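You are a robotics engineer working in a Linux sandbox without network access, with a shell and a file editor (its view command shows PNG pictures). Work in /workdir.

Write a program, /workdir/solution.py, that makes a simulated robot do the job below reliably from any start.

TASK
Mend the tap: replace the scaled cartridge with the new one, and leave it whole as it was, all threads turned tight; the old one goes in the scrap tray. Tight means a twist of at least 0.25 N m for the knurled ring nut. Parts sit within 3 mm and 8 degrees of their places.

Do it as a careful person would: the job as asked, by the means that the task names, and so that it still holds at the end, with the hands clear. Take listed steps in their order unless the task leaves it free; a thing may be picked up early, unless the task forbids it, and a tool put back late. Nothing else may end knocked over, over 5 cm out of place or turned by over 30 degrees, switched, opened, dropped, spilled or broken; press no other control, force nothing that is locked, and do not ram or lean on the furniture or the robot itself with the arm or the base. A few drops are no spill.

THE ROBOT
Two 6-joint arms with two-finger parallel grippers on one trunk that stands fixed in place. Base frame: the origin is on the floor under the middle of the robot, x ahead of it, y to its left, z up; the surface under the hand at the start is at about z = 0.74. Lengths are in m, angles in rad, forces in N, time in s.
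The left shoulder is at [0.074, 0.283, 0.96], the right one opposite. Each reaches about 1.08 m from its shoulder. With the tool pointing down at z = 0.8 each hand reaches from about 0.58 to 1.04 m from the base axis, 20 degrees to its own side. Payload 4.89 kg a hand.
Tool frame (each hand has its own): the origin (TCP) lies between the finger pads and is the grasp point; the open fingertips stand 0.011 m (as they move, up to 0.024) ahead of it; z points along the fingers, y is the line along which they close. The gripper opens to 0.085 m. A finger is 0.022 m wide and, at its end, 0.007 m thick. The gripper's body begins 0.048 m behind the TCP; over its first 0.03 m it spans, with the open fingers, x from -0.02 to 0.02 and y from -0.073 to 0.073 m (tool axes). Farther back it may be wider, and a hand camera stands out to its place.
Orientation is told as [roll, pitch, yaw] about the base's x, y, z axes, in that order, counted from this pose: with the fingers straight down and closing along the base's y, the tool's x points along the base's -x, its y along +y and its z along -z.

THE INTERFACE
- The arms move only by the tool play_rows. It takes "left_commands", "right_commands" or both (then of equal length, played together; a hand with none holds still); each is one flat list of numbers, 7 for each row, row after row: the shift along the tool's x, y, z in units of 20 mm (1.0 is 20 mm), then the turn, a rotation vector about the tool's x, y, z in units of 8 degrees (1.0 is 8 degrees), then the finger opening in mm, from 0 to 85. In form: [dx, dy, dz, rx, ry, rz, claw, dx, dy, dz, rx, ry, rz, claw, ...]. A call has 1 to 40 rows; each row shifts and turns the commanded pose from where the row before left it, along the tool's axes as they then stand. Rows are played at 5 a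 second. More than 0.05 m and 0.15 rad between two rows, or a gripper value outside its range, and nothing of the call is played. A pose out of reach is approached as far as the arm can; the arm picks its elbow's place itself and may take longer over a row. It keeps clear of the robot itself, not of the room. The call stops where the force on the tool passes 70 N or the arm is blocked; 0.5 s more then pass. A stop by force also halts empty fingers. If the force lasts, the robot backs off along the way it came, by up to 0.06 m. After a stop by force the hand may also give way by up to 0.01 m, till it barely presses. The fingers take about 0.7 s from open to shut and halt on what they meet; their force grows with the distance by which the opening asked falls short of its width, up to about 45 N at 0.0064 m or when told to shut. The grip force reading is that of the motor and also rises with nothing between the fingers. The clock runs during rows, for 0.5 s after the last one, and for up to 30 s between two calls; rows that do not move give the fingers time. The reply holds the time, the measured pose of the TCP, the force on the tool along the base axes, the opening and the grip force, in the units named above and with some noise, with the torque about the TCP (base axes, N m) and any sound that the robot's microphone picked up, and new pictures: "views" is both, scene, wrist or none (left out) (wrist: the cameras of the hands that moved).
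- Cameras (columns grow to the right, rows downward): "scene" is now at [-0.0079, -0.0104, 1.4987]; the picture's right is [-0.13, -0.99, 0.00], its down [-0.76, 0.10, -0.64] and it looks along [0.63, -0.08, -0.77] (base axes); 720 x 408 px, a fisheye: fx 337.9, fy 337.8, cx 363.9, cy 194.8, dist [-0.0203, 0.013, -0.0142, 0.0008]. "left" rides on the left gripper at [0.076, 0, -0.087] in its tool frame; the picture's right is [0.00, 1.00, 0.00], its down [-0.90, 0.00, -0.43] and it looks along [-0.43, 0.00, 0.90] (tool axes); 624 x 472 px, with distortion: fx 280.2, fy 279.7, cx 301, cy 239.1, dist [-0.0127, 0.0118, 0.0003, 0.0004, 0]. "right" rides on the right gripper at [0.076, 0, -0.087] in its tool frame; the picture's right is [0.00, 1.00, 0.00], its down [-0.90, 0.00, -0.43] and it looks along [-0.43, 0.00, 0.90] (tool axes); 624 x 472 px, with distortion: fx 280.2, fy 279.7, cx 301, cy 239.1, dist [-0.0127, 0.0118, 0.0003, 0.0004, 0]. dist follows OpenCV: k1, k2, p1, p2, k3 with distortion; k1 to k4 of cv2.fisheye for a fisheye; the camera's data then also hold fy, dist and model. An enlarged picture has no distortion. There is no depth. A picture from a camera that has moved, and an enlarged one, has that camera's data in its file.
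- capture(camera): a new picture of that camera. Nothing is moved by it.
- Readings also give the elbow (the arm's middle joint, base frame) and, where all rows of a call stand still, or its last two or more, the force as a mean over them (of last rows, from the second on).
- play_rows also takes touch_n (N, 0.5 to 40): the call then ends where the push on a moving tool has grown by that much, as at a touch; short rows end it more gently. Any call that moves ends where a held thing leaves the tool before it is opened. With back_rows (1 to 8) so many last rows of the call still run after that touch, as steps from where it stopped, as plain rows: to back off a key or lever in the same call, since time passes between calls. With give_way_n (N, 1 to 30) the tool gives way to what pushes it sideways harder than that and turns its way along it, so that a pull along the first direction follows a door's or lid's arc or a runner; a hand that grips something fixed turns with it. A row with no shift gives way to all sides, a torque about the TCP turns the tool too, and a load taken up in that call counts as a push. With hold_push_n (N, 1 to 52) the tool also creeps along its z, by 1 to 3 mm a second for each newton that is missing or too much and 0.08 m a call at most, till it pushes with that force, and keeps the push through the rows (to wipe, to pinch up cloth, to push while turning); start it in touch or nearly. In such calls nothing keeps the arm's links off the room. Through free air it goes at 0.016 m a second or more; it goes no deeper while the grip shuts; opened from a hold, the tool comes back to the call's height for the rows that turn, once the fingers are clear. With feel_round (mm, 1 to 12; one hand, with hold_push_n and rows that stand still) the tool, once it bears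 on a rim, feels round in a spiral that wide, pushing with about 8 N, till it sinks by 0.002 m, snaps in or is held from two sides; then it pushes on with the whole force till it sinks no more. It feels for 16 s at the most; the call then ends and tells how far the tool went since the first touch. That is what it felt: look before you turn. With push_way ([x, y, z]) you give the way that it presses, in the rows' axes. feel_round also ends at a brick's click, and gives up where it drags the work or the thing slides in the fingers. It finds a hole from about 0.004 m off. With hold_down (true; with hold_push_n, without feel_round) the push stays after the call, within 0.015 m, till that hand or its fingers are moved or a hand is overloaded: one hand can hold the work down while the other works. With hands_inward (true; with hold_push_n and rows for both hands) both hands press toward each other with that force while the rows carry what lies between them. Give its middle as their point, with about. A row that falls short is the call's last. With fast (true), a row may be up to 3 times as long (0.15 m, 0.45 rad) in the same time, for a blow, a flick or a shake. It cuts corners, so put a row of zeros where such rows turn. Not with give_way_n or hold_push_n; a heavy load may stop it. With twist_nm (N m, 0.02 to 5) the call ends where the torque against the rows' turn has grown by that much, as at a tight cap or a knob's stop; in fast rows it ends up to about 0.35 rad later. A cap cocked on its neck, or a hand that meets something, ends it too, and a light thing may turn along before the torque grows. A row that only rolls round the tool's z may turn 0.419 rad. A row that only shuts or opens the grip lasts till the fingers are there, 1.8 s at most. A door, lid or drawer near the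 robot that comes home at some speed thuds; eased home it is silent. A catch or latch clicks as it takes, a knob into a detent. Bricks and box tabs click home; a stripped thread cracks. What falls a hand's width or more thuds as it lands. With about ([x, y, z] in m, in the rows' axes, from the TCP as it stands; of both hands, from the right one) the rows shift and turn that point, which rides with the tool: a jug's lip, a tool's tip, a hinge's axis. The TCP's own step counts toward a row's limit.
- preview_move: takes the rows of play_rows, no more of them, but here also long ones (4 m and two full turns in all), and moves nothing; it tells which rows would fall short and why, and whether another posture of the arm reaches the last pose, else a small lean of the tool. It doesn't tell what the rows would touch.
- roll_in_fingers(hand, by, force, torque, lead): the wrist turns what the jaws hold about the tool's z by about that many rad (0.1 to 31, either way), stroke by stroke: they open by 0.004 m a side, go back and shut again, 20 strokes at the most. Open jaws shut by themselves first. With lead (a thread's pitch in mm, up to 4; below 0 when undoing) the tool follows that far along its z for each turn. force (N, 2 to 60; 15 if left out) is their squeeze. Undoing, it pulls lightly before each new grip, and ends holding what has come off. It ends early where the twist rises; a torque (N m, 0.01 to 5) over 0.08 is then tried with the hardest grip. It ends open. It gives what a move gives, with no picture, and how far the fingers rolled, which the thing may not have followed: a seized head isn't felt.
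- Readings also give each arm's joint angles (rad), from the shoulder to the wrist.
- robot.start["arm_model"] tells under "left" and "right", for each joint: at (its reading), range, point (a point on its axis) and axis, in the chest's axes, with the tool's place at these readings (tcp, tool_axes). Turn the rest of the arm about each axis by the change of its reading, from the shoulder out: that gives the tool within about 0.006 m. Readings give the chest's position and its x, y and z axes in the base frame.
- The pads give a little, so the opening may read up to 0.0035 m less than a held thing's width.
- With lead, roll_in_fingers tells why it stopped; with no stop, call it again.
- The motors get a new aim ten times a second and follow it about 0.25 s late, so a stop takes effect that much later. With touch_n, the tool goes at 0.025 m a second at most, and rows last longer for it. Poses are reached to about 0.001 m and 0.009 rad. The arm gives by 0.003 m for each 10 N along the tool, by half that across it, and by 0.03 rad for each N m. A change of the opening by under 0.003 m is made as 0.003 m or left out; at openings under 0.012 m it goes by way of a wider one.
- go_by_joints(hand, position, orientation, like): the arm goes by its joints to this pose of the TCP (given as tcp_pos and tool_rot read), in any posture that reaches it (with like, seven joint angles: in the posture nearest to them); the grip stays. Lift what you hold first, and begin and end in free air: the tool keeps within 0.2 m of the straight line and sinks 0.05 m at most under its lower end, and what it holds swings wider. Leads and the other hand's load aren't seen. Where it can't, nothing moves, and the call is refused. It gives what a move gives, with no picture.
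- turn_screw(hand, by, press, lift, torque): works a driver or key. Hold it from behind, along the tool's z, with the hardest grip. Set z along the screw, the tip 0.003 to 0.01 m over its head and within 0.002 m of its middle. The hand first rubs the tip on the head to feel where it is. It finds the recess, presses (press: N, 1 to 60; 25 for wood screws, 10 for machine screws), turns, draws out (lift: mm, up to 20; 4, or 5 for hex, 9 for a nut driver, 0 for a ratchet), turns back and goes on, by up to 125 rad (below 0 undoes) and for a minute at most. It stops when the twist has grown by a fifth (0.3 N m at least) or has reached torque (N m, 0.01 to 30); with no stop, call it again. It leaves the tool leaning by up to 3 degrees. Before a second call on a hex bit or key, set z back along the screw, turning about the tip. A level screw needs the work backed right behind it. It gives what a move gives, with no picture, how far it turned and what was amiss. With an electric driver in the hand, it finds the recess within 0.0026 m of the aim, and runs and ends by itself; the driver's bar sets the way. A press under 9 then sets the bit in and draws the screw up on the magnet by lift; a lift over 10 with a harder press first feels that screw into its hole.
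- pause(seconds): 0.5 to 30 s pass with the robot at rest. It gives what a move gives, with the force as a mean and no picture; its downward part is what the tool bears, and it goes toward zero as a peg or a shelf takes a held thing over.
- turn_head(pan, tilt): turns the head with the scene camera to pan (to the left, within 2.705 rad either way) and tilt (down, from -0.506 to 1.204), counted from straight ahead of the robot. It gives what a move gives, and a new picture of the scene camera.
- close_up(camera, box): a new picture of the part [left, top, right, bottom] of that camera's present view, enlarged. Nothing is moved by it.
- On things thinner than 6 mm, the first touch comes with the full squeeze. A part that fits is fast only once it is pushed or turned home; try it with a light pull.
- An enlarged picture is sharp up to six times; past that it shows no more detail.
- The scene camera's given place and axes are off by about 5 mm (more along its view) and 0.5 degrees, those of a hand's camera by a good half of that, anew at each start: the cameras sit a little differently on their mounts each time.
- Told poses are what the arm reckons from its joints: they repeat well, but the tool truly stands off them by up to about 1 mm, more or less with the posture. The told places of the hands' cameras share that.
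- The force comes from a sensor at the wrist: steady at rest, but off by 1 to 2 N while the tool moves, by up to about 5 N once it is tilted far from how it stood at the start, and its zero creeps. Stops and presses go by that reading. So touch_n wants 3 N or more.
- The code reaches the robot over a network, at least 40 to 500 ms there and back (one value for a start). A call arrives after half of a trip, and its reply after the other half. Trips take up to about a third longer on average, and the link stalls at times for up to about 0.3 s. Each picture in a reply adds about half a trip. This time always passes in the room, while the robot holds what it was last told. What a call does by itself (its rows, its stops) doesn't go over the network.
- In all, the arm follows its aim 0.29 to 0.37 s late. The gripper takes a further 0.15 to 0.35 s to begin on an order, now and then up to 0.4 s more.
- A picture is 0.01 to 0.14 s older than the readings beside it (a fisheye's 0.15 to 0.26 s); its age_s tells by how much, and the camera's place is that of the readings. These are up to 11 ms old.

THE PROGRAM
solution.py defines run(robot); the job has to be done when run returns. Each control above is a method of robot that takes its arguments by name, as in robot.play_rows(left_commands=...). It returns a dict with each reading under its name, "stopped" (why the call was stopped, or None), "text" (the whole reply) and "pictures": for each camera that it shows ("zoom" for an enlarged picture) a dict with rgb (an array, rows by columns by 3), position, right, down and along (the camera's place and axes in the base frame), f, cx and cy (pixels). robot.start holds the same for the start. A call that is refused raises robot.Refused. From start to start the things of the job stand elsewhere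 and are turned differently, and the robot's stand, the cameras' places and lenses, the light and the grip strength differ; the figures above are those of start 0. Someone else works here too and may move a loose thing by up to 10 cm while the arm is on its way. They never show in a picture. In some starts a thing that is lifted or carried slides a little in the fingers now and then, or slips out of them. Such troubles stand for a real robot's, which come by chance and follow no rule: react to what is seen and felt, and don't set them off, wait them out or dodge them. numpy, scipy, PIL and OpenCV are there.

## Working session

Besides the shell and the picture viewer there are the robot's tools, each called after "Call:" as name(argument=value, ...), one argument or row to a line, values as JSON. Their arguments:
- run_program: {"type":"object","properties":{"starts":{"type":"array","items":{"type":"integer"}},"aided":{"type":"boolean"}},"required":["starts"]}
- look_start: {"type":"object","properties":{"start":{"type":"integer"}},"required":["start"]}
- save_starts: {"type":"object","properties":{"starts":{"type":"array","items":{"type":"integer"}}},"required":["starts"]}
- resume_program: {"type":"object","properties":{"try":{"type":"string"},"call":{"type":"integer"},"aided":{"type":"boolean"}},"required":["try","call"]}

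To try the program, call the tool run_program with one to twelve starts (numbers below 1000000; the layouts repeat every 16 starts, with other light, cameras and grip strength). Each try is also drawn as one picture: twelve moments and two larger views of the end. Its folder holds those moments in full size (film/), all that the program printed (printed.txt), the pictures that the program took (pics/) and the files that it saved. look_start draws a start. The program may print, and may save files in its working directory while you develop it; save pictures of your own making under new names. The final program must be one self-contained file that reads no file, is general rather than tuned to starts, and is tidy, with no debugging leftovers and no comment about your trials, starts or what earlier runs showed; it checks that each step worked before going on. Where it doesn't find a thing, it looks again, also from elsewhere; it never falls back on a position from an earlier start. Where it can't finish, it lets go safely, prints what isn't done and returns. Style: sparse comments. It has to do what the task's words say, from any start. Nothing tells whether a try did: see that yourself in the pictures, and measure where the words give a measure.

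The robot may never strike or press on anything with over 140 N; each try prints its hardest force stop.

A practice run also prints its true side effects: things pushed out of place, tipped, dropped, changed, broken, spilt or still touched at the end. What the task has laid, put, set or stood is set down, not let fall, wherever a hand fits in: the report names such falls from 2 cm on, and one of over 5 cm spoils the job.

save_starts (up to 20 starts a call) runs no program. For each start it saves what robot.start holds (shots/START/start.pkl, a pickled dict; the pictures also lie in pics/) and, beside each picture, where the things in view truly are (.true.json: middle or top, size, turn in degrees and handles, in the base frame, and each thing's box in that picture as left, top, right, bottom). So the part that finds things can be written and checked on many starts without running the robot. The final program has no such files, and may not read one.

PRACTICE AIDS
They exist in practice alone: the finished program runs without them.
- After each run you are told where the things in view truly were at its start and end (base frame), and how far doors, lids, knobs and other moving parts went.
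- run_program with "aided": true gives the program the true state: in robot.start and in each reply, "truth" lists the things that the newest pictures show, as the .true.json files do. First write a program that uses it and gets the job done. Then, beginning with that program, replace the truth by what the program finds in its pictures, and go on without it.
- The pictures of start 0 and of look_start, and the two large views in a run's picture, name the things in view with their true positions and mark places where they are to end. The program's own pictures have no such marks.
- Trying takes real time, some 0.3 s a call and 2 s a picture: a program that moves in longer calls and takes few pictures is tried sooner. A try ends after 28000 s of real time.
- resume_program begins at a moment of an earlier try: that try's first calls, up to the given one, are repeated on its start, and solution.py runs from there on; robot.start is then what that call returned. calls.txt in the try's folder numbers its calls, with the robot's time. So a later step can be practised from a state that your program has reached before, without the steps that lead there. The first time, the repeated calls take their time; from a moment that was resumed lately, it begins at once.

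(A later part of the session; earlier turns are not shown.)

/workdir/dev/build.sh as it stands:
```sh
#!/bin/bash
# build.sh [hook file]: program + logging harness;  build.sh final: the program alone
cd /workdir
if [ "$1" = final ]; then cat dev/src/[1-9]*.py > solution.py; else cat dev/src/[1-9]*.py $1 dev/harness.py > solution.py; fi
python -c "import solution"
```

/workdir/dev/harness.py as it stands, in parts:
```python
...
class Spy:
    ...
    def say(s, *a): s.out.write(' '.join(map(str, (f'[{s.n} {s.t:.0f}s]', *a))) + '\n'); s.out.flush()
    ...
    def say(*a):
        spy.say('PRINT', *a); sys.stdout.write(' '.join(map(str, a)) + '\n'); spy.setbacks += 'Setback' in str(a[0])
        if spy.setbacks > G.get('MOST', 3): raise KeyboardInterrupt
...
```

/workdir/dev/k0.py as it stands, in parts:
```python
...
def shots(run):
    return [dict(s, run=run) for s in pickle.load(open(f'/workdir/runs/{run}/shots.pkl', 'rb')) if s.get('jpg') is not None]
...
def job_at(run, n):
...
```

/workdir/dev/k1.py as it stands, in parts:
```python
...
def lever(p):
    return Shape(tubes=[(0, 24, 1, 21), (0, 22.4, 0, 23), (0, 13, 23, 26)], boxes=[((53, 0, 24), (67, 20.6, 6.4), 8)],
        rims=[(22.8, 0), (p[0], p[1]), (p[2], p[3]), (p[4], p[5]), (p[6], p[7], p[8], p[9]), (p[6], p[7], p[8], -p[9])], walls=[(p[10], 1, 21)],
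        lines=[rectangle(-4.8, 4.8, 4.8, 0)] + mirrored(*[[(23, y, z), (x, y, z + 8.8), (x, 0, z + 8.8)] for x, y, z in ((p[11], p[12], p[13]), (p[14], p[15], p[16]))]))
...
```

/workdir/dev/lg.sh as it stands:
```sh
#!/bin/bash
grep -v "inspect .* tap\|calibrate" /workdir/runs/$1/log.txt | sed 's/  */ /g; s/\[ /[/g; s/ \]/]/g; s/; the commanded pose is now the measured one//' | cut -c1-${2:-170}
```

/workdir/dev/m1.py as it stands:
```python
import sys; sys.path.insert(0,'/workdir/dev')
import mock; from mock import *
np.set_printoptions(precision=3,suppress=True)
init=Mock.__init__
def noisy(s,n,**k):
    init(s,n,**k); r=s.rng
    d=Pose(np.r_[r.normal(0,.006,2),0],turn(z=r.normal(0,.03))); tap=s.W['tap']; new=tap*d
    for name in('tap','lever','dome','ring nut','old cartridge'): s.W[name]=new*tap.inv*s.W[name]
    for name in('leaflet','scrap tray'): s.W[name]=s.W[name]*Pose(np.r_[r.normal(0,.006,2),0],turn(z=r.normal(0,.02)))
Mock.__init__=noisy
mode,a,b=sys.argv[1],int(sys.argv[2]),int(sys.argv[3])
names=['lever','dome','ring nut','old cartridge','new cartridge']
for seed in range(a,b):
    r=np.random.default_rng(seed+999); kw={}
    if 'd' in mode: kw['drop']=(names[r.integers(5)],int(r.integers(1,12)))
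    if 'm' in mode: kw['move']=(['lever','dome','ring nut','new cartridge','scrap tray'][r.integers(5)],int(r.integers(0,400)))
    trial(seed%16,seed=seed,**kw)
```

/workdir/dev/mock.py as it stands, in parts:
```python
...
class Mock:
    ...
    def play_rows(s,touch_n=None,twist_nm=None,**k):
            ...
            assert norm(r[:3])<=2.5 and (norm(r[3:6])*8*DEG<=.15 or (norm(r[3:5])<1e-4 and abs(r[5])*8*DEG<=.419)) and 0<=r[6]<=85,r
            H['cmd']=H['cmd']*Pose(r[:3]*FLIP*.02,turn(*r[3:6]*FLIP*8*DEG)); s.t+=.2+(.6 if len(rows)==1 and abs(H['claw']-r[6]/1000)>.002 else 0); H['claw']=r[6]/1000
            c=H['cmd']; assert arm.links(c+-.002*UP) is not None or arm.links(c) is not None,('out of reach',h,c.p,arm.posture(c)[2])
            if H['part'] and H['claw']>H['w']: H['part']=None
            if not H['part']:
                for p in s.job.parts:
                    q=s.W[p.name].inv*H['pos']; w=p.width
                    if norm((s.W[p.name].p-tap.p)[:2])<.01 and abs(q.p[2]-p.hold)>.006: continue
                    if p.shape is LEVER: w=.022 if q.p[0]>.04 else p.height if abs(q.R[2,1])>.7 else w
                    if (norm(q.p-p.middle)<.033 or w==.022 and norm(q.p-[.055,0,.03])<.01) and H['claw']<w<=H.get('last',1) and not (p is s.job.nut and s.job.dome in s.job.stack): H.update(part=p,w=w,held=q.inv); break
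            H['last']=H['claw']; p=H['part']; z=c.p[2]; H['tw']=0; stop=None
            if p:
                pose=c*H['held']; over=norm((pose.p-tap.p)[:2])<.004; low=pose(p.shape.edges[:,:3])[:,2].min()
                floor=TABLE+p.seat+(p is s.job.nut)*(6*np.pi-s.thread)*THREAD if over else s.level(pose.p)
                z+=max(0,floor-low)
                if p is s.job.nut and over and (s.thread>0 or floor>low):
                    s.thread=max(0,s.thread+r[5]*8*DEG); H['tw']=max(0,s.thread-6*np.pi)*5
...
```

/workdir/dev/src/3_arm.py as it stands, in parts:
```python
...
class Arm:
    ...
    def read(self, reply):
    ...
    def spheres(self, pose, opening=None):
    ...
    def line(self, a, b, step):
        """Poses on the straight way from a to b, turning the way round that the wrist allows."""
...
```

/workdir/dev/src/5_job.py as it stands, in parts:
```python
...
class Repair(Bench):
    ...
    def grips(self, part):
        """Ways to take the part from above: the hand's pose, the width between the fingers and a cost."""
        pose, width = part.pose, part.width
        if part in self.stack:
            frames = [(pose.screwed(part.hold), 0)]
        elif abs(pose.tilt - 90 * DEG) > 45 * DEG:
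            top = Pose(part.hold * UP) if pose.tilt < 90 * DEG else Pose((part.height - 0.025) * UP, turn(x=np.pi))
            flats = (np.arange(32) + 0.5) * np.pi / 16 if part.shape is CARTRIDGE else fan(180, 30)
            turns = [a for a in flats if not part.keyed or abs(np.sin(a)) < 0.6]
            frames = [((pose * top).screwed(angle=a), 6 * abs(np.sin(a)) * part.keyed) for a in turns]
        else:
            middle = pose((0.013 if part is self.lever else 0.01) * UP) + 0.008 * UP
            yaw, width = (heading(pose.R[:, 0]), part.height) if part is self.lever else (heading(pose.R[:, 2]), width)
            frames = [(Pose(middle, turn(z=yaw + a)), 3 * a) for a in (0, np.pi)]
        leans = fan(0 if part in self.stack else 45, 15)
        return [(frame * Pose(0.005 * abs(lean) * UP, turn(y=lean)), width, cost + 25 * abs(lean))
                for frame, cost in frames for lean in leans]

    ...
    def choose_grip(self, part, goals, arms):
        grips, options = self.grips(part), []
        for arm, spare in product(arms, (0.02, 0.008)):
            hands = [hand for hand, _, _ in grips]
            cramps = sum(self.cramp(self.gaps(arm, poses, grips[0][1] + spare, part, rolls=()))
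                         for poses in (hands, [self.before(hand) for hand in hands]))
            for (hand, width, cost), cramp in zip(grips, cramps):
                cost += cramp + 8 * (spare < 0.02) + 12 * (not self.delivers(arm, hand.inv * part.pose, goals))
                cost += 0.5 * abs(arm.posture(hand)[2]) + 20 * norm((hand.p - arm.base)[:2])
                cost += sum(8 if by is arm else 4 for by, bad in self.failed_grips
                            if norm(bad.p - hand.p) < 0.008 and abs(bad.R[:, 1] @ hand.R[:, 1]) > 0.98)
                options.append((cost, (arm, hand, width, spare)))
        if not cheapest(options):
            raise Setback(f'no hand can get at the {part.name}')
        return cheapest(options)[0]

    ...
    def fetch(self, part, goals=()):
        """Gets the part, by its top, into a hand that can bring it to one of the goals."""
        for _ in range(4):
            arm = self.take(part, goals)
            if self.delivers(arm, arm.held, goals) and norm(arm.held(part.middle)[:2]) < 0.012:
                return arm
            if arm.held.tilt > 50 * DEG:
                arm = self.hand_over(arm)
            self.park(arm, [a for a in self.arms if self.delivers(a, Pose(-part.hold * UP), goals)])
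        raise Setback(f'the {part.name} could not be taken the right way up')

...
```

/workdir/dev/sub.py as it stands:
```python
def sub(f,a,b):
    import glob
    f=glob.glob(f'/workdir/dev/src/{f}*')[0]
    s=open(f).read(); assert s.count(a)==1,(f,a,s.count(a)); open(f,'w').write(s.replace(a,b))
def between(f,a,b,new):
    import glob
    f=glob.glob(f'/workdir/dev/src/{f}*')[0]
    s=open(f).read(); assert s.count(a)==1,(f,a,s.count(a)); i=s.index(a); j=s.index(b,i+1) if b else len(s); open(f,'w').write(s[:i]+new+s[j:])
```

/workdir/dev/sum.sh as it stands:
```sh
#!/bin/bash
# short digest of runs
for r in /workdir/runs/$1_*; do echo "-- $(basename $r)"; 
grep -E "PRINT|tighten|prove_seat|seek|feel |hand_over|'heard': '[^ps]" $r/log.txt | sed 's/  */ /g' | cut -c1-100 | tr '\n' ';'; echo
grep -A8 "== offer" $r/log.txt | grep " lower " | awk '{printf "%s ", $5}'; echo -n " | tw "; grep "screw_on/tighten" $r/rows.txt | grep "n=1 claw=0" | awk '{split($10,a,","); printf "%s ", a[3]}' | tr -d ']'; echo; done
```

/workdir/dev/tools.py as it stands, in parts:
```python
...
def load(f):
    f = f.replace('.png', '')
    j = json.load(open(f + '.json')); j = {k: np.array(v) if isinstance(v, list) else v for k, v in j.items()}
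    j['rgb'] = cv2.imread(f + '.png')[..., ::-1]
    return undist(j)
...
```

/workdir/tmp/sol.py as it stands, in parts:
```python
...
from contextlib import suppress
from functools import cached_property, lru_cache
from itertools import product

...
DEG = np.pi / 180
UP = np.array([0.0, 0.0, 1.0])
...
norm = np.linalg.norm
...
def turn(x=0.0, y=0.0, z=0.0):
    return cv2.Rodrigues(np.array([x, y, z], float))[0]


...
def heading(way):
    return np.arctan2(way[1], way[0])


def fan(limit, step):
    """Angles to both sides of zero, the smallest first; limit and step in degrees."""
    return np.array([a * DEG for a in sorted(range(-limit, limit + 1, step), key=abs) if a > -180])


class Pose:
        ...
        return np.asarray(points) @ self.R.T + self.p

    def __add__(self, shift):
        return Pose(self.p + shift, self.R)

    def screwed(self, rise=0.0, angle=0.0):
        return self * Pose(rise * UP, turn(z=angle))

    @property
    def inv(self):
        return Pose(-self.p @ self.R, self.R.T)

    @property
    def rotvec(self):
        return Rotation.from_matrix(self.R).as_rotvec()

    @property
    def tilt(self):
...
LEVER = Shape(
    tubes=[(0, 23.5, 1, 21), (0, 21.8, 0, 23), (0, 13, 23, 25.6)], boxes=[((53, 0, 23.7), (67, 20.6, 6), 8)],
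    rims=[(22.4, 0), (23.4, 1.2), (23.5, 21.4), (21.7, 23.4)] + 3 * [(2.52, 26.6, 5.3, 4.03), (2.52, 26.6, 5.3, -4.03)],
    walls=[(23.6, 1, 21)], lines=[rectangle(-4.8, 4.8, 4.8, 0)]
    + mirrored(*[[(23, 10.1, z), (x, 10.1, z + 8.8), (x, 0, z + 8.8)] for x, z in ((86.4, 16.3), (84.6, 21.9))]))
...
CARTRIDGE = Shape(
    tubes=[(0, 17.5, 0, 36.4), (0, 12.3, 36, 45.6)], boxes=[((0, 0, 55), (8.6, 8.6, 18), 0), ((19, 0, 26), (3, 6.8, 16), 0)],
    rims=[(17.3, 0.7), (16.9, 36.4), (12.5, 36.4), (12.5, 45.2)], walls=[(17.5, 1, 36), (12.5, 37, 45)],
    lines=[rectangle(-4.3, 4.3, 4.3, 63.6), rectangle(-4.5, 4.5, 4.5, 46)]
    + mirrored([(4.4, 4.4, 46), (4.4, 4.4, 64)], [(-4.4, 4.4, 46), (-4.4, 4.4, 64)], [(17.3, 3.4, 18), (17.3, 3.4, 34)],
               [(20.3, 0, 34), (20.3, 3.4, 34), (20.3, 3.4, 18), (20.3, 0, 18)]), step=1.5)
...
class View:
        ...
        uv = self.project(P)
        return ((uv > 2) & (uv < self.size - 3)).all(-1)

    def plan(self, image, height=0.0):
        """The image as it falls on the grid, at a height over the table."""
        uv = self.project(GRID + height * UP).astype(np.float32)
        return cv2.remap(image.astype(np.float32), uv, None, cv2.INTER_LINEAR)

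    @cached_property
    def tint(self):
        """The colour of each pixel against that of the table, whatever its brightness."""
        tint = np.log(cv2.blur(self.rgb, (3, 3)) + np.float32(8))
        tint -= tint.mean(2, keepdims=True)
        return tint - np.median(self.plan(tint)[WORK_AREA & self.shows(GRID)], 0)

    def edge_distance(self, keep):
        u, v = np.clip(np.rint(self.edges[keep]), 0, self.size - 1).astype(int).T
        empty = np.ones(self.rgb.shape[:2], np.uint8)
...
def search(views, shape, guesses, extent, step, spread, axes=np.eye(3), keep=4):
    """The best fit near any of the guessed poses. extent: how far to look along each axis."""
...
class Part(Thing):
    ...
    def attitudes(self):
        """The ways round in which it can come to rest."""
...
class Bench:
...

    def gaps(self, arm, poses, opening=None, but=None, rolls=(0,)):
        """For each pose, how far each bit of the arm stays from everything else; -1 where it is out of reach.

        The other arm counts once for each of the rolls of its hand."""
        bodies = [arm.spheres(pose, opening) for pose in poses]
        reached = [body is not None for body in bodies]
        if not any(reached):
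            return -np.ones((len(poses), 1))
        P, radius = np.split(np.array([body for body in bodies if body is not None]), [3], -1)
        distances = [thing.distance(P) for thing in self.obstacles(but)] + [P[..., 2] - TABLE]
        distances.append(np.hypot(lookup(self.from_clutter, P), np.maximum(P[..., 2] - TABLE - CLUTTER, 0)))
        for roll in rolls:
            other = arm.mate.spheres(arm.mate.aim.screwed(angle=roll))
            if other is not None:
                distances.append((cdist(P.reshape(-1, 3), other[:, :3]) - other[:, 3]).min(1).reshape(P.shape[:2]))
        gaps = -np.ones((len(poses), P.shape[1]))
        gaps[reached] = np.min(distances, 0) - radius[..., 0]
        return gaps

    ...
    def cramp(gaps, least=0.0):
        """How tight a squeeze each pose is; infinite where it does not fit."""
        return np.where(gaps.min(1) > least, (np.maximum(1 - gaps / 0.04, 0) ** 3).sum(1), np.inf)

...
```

```bash
cd /workdir; pkill -f dev/m1.py; PYTHONPATH=dev python - <<'EOF'
from sub import *
sub(1,"from functools import cached_property, lru_cache","from functools import lru_cache")
sub(2,"    @cached_property\n","    @property\n")
EOF
dev/lg.sh 035_start61 200 | grep -B3 -A16 "PRINT.*cartridge"; dev/sum.sh 035 | grep "|"; for r in runs/035_*; do grep -A6 "== offer.*cartridge" $r/log.txt | grep "check_load" | sed 's/  */ /g; s/\[ /[/g; s/ \]/]/g; s/.*err/err/; s/ at .*//' | tr '\n' ' '; done
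```

```text
[181 374s] find_lug left new cartridge err [0.9 -0.1 0.7] yaw -0.6 tilt 0.0/0 
[181 374s] choose_grip new cartridge left [760.4 72.4 795.] yaw -11 tilt 0 0.02 
[185 384s] ! {'stopped': 'stopped in row 5 (left hand): the held thing left the tool'}
[185 384s] PRINT Setback: the new cartridge slipped out of the fingers
[194 394s] == seek new cartridge
[194 394s] likely_places new cartridge [(0.76, 0.07), (0.74, -0.05), (0.67, -0.06), (0.78, -0.1), (0.74, -0.01), (0.65, -0.13), (0.76, -0.17), (0.72, -0.11), (0.7, -0.18), (0.74, -0.28), (0.76, -0.34)
[202 418s] look_for new cartridge [755. 70.] 0.53 (0.53) err [1. 0.3 -0.2] yaw -1.4 tilt 0.1/0 
[202 418s] == fit new cartridge
[202 418s] choose_grip new cartridge left [759.5 79.7 794.1] yaw -21 tilt 0 0.02 
[202 418s] choose_grip new cartridge left [759.5 79.7 794.1] yaw -21 tilt 0 0.02 
[207 430s] inspect left new cartridge 0.57 err [0.9 0.3 0.5] yaw -1.6 tilt 0.1/0 
[207 430s] find_lug left new cartridge err [0.8 0.3 0.7] yaw -1.9 tilt 0.0/0 
[207 430s] choose_grip new cartridge left [759.3 79.7 795.] yaw -22 tilt 0 0.02 
[211 440s] == offer left new cartridge
[214 444s] glance left tap 0.42 err [1.1 1.2 -1.] yaw 0.4 tilt 0.8/0 off [0. 0.8 0.1] 
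[215 444s] check_load left 0.58 seen [0.4 0.5 -51.1] [0.1 0.3 5.6] held [0. 0. -51.] [0. 0. 5.6] err [0.9 -0.8 0.9] yaw -1.5 tilt 0.2/0 
[217 451s] lower left 9.2 at [716.8 -113.6 900.2] 
[221 458s] press left z 0.8887 F 28.5
[229 470s] press left z 0.9285 F 27.4
[231 474s] prove_seat left new cartridge 0.3 
9.9 13.1 2.0 11.3  | tw -0.06 0.37 0.07 0.42 0.51 0.73 0.76 
22.4 9.9 1.5 1.7  | tw -0.04 0.54 0.75 0.12 0.78 0.92 
22.8 9.5 0.7 3.0  | tw -0.07 0.45 0.51 0.59 0.74 0.69 
9.2 10.1 1.3 11.2  | tw 0.21 0.21 0.59 0.67 0.37 0.76 0.54 
9.4 10.1 0.8  | tw 0.36 0.06 0.47 0.29 0.77 0.58 0.94 
9.3 6.7 0.6 11.7  | tw 0.03 0.16 0.13 0.55 0.55 0.6 0.52 0.87 
8.2 8.7 0.6 12.0  | tw 0.01 0.38 0.07 0.31 0.43 0.43 0.58 0.79 1.06 
8.5 6.8 1.0 1.4  | tw -0.17 0.22 0.18 0.61 0.68 0.69 0.62 
10.0 6.0 27.5 2.1  | tw -0.02 -0.03 -0.02 0.0 -0.08 0.25 0.3 0.04 0.01 0.28 0.56 0.76 0.72 1.03 
24.4 6.2 27.5 2.6  | tw -0.32 0.05 0.52 0.35 0.75 0.81 0.96 
6.9 12.3 1.6 1.9  | tw 0.04 0.19 0.56 0.49 0.41 0.66 1.0 
9.2 10.0 1.0 8.7  | tw -0.12 0.32 0.44 0.2 0.65 0.54 0.78 
err [-0.2 0.1 0.8] yaw -1.6 tilt 0.2/0  err [0. -0.1 -0.4] yaw 1.7 tilt 0.1/0  err [-0.4 0.3 1.1] yaw -2.1 tilt 0.3/0  err [-0.2 0.4 0.9] yaw -1.9 tilt 0.4/0  err [-0.2 0.2 0.7] yaw 0.1 tilt 0.2/0  err [0.5 -0.4 1.] yaw 1.8 tilt 0.2/0  err [0.3 0.4 0.1] yaw 0.3 tilt 0.0/0  err [0.3 0.6 -0.2] yaw -0.9 tilt 0.1/0  err [-0.6 -0.2 1.3] yaw -1.0 tilt 0.2/0  err [0.8 -0.2 1.4] yaw -2.5 tilt 0.3/0  err [-0.4 -0.5 -0.4] yaw 2.1 tilt 0.2/0  err [0.9 -0.8 0.9] yaw -1.5 tilt 0.2/0  
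```

```bash
cd /workdir; for r in runs/035_*; do grep -A6 "== offer.*cartridge" $r/log.txt | grep "check_load" | sed 's/  */ /g; s/\[ /[/g; s/ \]/]/g; s/.*held//; s/ tilt.*//' | awk '{print $6, $NF}' | tr '\n' ';'; done; PYTHONPATH=dev python - <<'EOF'
from sub import *
sub(5,"flats = (np.arange(32) + 0.5) * np.pi / 16 if part.shape is CARTRIDGE else fan(180, 30)","flats = fan(180, 15) + 7.5 * DEG if part.shape is CARTRIDGE else fan(180, 30)")
EOF
echo; grep -h "measure_tap\|check_load\| lower \|feel \|glance.*tap" runs/035_start59/log.txt | sed 's/  */ /g; s/\[ /[/g; s/ \]/]/g' | cut -c1-190 | tail -26
```

```text
5.6] -1.6;-5.6] 1.7;5.6] -2.1;5.6] -1.9;-5.6] 0.1;-5.6] 1.8;-5.6] 0.3;-5.6] -0.9;-5.6] -1.0;5.6] -2.5;-5.6] 2.1;5.6] -1.5;
[125 223s] check_load right 0.61 seen [0.7 -0.4 -23.5] [-0. 0.1 -0.] held [0. 0. -24.5] [0. 0. 0.] err [0.5 -0.6 -0.2] yaw 59.7 tilt 0.2/0 
[128 229s] lower right -0.2 at [634.7 -5. 764.3] 
[143 248s] measure_tap right err [0.3 -0. 0.] yaw 0.2 tilt 0.0/0 at [742. -132.1] -14.8 
[161 281s] check_load right 0.57 seen [0.1 0.4 -50.8] [-0. -0.1 0.] held [0. 0. -51.] [0. 0. 0.] err [0.5 -0.4 0.8] yaw -0.0 tilt 0.2/0 
[163 288s] lower right 0.8 at [699.1 -346.6 795.1] 
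[178 311s] measure_tap left err [-1. 0.8 0.] yaw 0.3 tilt 0.0/0 at [740.8 -131.4] -14.7 
[191 336s] glance left tap 0.34 err [0.4 1.1 -0.8] yaw 0.3 tilt 0.6/0 off [1.4 0.3 0.] 
[192 336s] check_load left 0.54 seen [0.4 -0. -51.5] [-0.2 -0.3 5.6] held [0. 0. -51.] [0. 0. 5.6] err [0.8 -0.2 1.4] yaw -2.5 tilt 0.3/0 
[195 342s] lower left 24.4 at [740.6 -131.8 915.4] 
[196 345s] feel {"left joints allow a turn about the tool's z of": [3.142, -2.793], 'the left tool went since the first touch': [0.0004, -0.0001, -0.0186]}
[214 373s] measure_tap left err [0.4 -0.2 0.] yaw 0.4 tilt 0.0/0 at [742.1 -132.4] -14.6 
[226 390s] measure_tap right err [0.6 -0.4 0.] yaw 0.2 tilt 0.0/0 at [742.4 -132.5] -14.8 
[237 415s] glance right tap 0.24 err [-1.9 1.3 -1.5] yaw 0.4 tilt 0.9/0 off [-2.6 1.5 0.1] 
[238 415s] check_load right 0.62 seen [0.4 0.5 -23.8] [0. -0.2 -30.] held [0. 0. -24.5] [0. 0. -30.] err [0.5 -0.1 0.] yaw 60.5 tilt 0.2/0 
[241 423s] lower right 6.2 at [742.4 -132.1 885.2] 
[295 523s] measure_tap right err [0.5 -0.1 0.] yaw -0.9 tilt 0.0/0 at [742.2 -132.2] -14.9 
[314 553s] glance right tap 0.33 err [0.8 -0.3 -0.2] yaw -0.7 tilt 0.1/0 off [0.3 -0.3 0.] 
[315 553s] check_load right 0.53 seen [1.1 -0.6 -24.1] [0.1 0.3 -30.] held [0. 0. -25.3] [0. 0. -30.] err [-1.3 -0.7 -0.2] yaw -4.9 tilt 0.2/0 
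[318 560s] lower right 27.5 at [741.9 -132.1 904.8] 
[319 567s] feel {"right joints allow a turn about the tool's z of": [2.967, -2.967], 'the right tool went since the first touch': [-0.001, -0.0009, 0.0001]}
[337 594s] measure_tap right err [0.1 -0. 0.] yaw -0.7 tilt 0.0/0 at [741.8 -132.2] -14.7 
[348 617s] measure_tap left err [0. -0.1 0.] yaw -0.6 tilt 0.0/0 at [741.8 -132.3] -14.6 
[360 646s] glance left tap 0.27 err [0.5 0.4 -0.1] yaw -0.4 tilt 0.2/0 off [0.5 0.5 0.1] 
[361 646s] check_load left 0.50 seen [-0.3 0.3 -22.1] [-0.1 2.4 0.1] held [0. 0. -23.2] [0. 0. 0.] err [-1.4 0.1 3.] yaw -0.4 tilt 0.2/2 
[363 652s] lower left 2.6 at [741.8 -132.3 915.8] 
[382 686s] measure_tap left err [-0.1 0.2 0.] yaw -0.6 tilt 0.0/0 at [741.7 -132.1] -14.6 
```

```bash
cd /workdir; awk '$1>=318 && $1<=323' runs/035_start59/rows.txt | cut -c1-190; cat > dev/k8.py <<'EOF'
import sys; sys.path.insert(0,'dev')
from k0 import *
import glob,re,os
np.set_printoptions(precision=2,suppress=True,linewidth=200)
D={}
for run in sorted(glob.glob('runs/03[045]_*')):
    if not os.path.exists(run+'/shots.pkl'): continue
    S={s['n']:s for s in pickle.load(open(run+'/shots.pkl','rb'))}; tap=None; L=open(run+'/log.txt').read().split('\n')
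    for i,l in enumerate(L):
        f=lambda k:np.array(re.search(k+r' \[([^\]]*)\]',l).group(1).split(),float)
        if 'measure_tap' in l: tap=f('err')
        if 'check_load' in l and ' err ' in l:
            s=S[int(l[1:].split()[0])]
            if 'offer' not in s['ctx']: continue
            R=s['hand'][1]; true=f('held')-(f('err')-tap)@R
            low=[float(m.split()[4]) for m in L[i+1:i+3] if ' lower ' in m]
            D.setdefault(s['held'][0],[]).append([*true[:2],*f('seen')[:2],(low or [0])[0]])
for k,v in D.items():
    v=np.array(v); print(k,len(v),'true mean/sd',v[:,:2].mean(0),v[:,:2].std(0),'seen-true',(v[:,2:4]-v[:,:2]).mean(0),(v[:,2:4]-v[:,:2]).std(0))
    print('   rim hits',v[v[:,4]>14].tolist() and np.round(v[v[:,4]>14],1).tolist())
EOF
python dev/k8.py
```

```text
318 560.0 offer/lower right n=29 claw=50 [0.7419,-0.1321,0.9048] [0.003,0.0,0.264] [-0.1,0.0,-1.1] [-0.01,0.0,0.01] 0.0557 27.3 other [0.8, 1.3, -1.4] stopped in row 18 (right hand)
319 566.7 fit/offer right n=2 claw=50 [0.7408,-0.1329,0.8787] [0.007,-0.012,0.247] [0.8,0.3,0.3] [0.08,0.0,0.0] 0.0557 26.8 other [0.4, 1.6, -1.3] stopped in row 2 (right hand):
320 568.2 push_home/press right n=4 claw=50 [0.741,-0.1326,0.8774] [0.005,-0.014,0.248] [-3.0,-0.5,15.1] [0.04,0.03,0.01] 0.0557 27.1 other [0.6, 1.5, -1.4] None
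321 569.4 push_home/press right n=2 claw=50 [0.7412,-0.1327,0.8761] [0.009,-0.017,0.246] [-3.3,1.1,19.2] [0.09,0.0,-0.05] 0.0557 26.8 other [0.3, 1.5, -1.4] None
322 570.3 fit/push_home right n=1 claw=50 [0.7412,-0.1327,0.8761] [0.009,-0.017,0.246] [4.7,3.2,-1.1] [0.16,-0.17,-0.04] 0.0557 26.3 other [0.6, 1.5, -1.3] None
323 572.0 persist/fit right n=1 claw=72 [0.7412,-0.1327,0.8761] [0.009,-0.017,0.244] [-0.1,-0.6,-0.3] [0.09,-0.02,0.02] 0.0715 0.1 other [0.5, 1.5, -1.0] None
new cartridge 24 true mean/sd [ 0.19 -0.01] [1.21 0.55] seen-true [0.63 0.23] [1.07 0.82]
   rim hits [[1.7, -1.0, 0.4, 1.0, 22.9], [-1.5, -0.5, -0.3, 1.3, 21.9], [0.9, -0.5, 0.8, 0.6, 22.4], [1.6, 0.8, 1.2, -0.1, 22.8], [-2.0, 0.3, 0.4, -0.0, 24.4]]
ring nut 22 true mean/sd [-0.96 -0.12] [0.8  0.45] seen-true [0.75 0.01] [0.63 0.57]
   rim hits []
dome 22 true mean/sd [ 0.04 -0.16] [0.74 0.55] seen-true [-0.68  0.18] [0.54 0.69]
   rim hits [[1.0, -0.3, 0.6, -0.5, 27.7], [1.1, -1.6, -0.7, -0.0, 27.6], [-0.8, 0.3, -1.0, -0.5, 27.5], [1.9, 0.1, 1.1, -0.6, 27.5]]
lever 21 true mean/sd [0.54 0.07] [0.81 0.49] seen-true [-0.83 -0.06] [0.82 0.55]
   rim hits []
```

```bash
cd /workdir; PYTHONPATH=dev python - <<'EOF'
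from sub import *
between(5,"    def grips(self, part):","    @staticmethod\n    def delivers",'''    def grips(self, part):
        """Ways to take the part from above: the hand's pose, the width between the fingers and a cost."""
        pose = part.pose
        if part in self.stack:
            return [(pose.screwed(part.hold), part.width, 0)]
        if abs(pose.tilt - 90 * DEG) > 45 * DEG:
            top = Pose(part.hold * UP) if pose.tilt < 90 * DEG else Pose((part.height - 0.025) * UP, turn(x=np.pi))
            flats = fan(180, 15) + 7.5 * DEG if part.shape is CARTRIDGE else fan(180, 30)
            frames = [((pose * top).screwed(angle=a), part.width, 6 * abs(np.sin(a)) * part.keyed)
                      for a in flats if not part.keyed or abs(np.sin(a)) < 0.65]
        else:
            middle = pose((0.013 if part is self.lever else 0.01) * UP) + 0.008 * UP
            ways = [(0, part.width, 0), (90 * DEG, part.height, 30)][part is self.lever:]
            frames = [(Pose(middle, turn(z=heading(pose.R[:, 2]) + across + a)), width, cost + 3 * a)
                      for across, width, cost in ways for a in (0, np.pi)]
        return [(frame * Pose(0.005 * abs(lean) * UP, turn(y=lean)), width, cost + 25 * abs(lean))
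                for frame, width, cost in frames for lean in fan(45, 15)]

''')
EOF
python - <<'EOF'
import sys; sys.path.insert(0,'dev')
from k0 import *
job=job_at('034_start43',8)
for R in job.lever.attitudes()[::45]: print(np.round(R,2).tolist(), heading(R[:,0])/DEG, heading(R[:,2])/DEG)
EOF
```

```text
[[1.0, 0.07, 0.0], [-0.07, 1.0, 0.0], [0.0, 0.0, 1.0]] -4.0 0.0
[[-1.0, 0.07, -0.05], [0.07, 1.0, 0.0], [0.05, 0.0, -1.0]] 176.0 176.0
[[0.98, -0.16, 0.07], [-0.07, 0.01, 1.0], [-0.17, -0.99, 0.0]] -4.000000000000001 86.0
[[0.98, 0.16, -0.07], [-0.07, -0.01, -1.0], [-0.17, 0.99, 0.0]] -4.000000000000001 -94.0
```

```bash
cd /workdir; PYTHONPATH=dev python - <<'EOF'
from sub import *
between(5,"            middle = pose((0.013 if","        return [(frame * Pose(0.005",'''            axis = heading(pose.R[:, 2])
            by_wall, by_ends = (0.01, axis, part.width, 0), (part.height / 2, axis + 90 * DEG, part.height, 30)
            ways = [(0.013, heading(pose.R[:, 0]), part.height, 0)] if part is self.lever else [by_wall, by_ends]
            frames = [(Pose(pose(z * UP) + 0.008 * UP, turn(z=yaw + a)), width, cost + 3 * a)
                      for z, yaw, width, cost in ways for a in (0, np.pi)]
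''')
sub(5,'''            hands = [hand for hand, _, _ in grips]
            cramps = sum(self.cramp(self.gaps(arm, poses, grips[0][1] + spare, part, rolls=()))
''','''            hands, widths, _ = zip(*grips)
            cramps = sum(self.cramp(self.gaps(arm, poses, np.add(widths, spare), part, rolls=()))
''')
sub(4,"def gaps(self, arm, poses, opening=None, but=None, rolls=(0,)):","def gaps(self, arm, poses, openings=repeat(None), but=None, rolls=(0,)):")
sub(4,"bodies = [arm.spheres(pose, opening) for pose in poses]","bodies = list(map(arm.spheres, poses, openings))")
sub(1,"from itertools import product","from itertools import product, repeat")
sub(5,"            if arm.held.tilt > 50 * DEG:\n","            if arm.held.tilt > 50 * DEG and (part is self.lever or abs(arm.held.R[1, 2]) < 0.5):\n")
EOF
cat > tmp/drop.py <<'EOF'

MOST = 16
def HOOK(job, spy):
    rng = np.random.default_rng(int(spy.start['pictures']['left']['f']*1000)); left = {k: rng.choice([.035, .05, .06, .08, .11, .15, .2]) if rng.random() < CHANCE else 99 for k in range(1, 9)}
    for arm in job.arms:
        def play(poses, arm=arm, raw=arm.play, **o):
            if arm.load and not o and 'push_home' not in spy.ctx and spy.step in left:
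                for k, (a, b) in enumerate(zip([arm.aim, *poses], poses)):
                    left[spy.step] -= norm(a.p - b.p)
                    if left[spy.step] < 0:
                        del left[spy.step]; raw(poses[:k + 1]); part, claw, here = arm.load, arm.claw, arm.aim
                        tilted = here * Pose(R=turn(*rng.normal(0, .25, 2)))
                        if job.gaps(arm, [tilted]).min() > .003: raw(arm.line(here, tilted, .02))
                        arm.load, arm.claw = None, arm.opening + .008; raw([arm.aim]*3); raw(arm.line(arm.aim, here, .02))
                        spy.say('DROP', part.name, here.p*1000); arm.load, arm.claw = part, claw; return raw([here])
            return raw(poses, **o)
        arm.play = play
CHANCE = .5
EOF
sed -i "s/,'new cartridge','scrap tray'\]\[r.integers(5)\]/,'new cartridge'][r.integers(4)]/" dev/m1.py
export OMP_NUM_THREADS=1 OPENBLAS_NUM_THREADS=1; (timeout 560 python dev/m1.py d 205 225 > tmp/a.txt 2>&1 &  timeout 560 python dev/m1.py d 100 120 > tmp/b.txt 2>&1; wait); cat tmp/a.txt tmp/b.txt | grep -c OK; cat tmp/a.txt tmp/b.txt | grep -v " OK" | cut -c1-300; dev/build.sh tmp/drop.py
```

```text
36
1 FAIL t=488 calls=174 pics=67 cpu=8 {'seed': 209, 'drop': ('old cartridge', 6)} old cartridge at [ 0.956 -0.193  0.757] tilt 90 | Setback: the old cartridge slipped out of the fingers Setback: the fingers missed the old cartridge Setback: the fingers missed the old cartridge Setback: the fingers mi
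9 FAIL t=394 calls=117 pics=53 cpu=11 {'seed': 217, 'drop': ('dome', 1)} dome at [ 0.789 -0.018  0.767] tilt 90 | Setback: the dome slipped out of the fingers Setback: the fingers missed the dome Setback: the fingers missed the dome Setback: the fingers missed the dome Setback: the fingers missed th
15 FAIL t=253 calls=84 pics=41 cpu=5 {'seed': 223, 'drop': ('dome', 1)} dome at [0.969 0.067 0.777] tilt 180 | Setback: the dome slipped out of the fingers Setback: no hand can get at the dome Setback: no hand can get at the dome Setback: no hand can get at the dome Setback: no hand can get at the d
15 FAIL t=401 calls=143 pics=56 cpu=7 {'seed': 111, 'drop': ('old cartridge', 6)} old cartridge at [ 0.93  -0.114  0.761] tilt 90 | Setback: the old cartridge slipped out of the fingers Setback: no hand can get at the old cartridge Setback: no hand can get at the old cartridge Setback: no hand can g
```

```bash
cd /workdir; python - <<'EOF'
s=open('dev/mock.py').read()
s=s.replace("if p.shape is LEVER: w=.022 if q.p[0]>.04 else p.height if abs(q.R[2,1])>.7 else w","w=.022 if q.p[0]>.04 and p.shape is LEVER else p.height if abs(q.R[2,1])>.7 else w")
open('dev/mock.py','w').write(s)
EOF
```

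```text
(no output)
```

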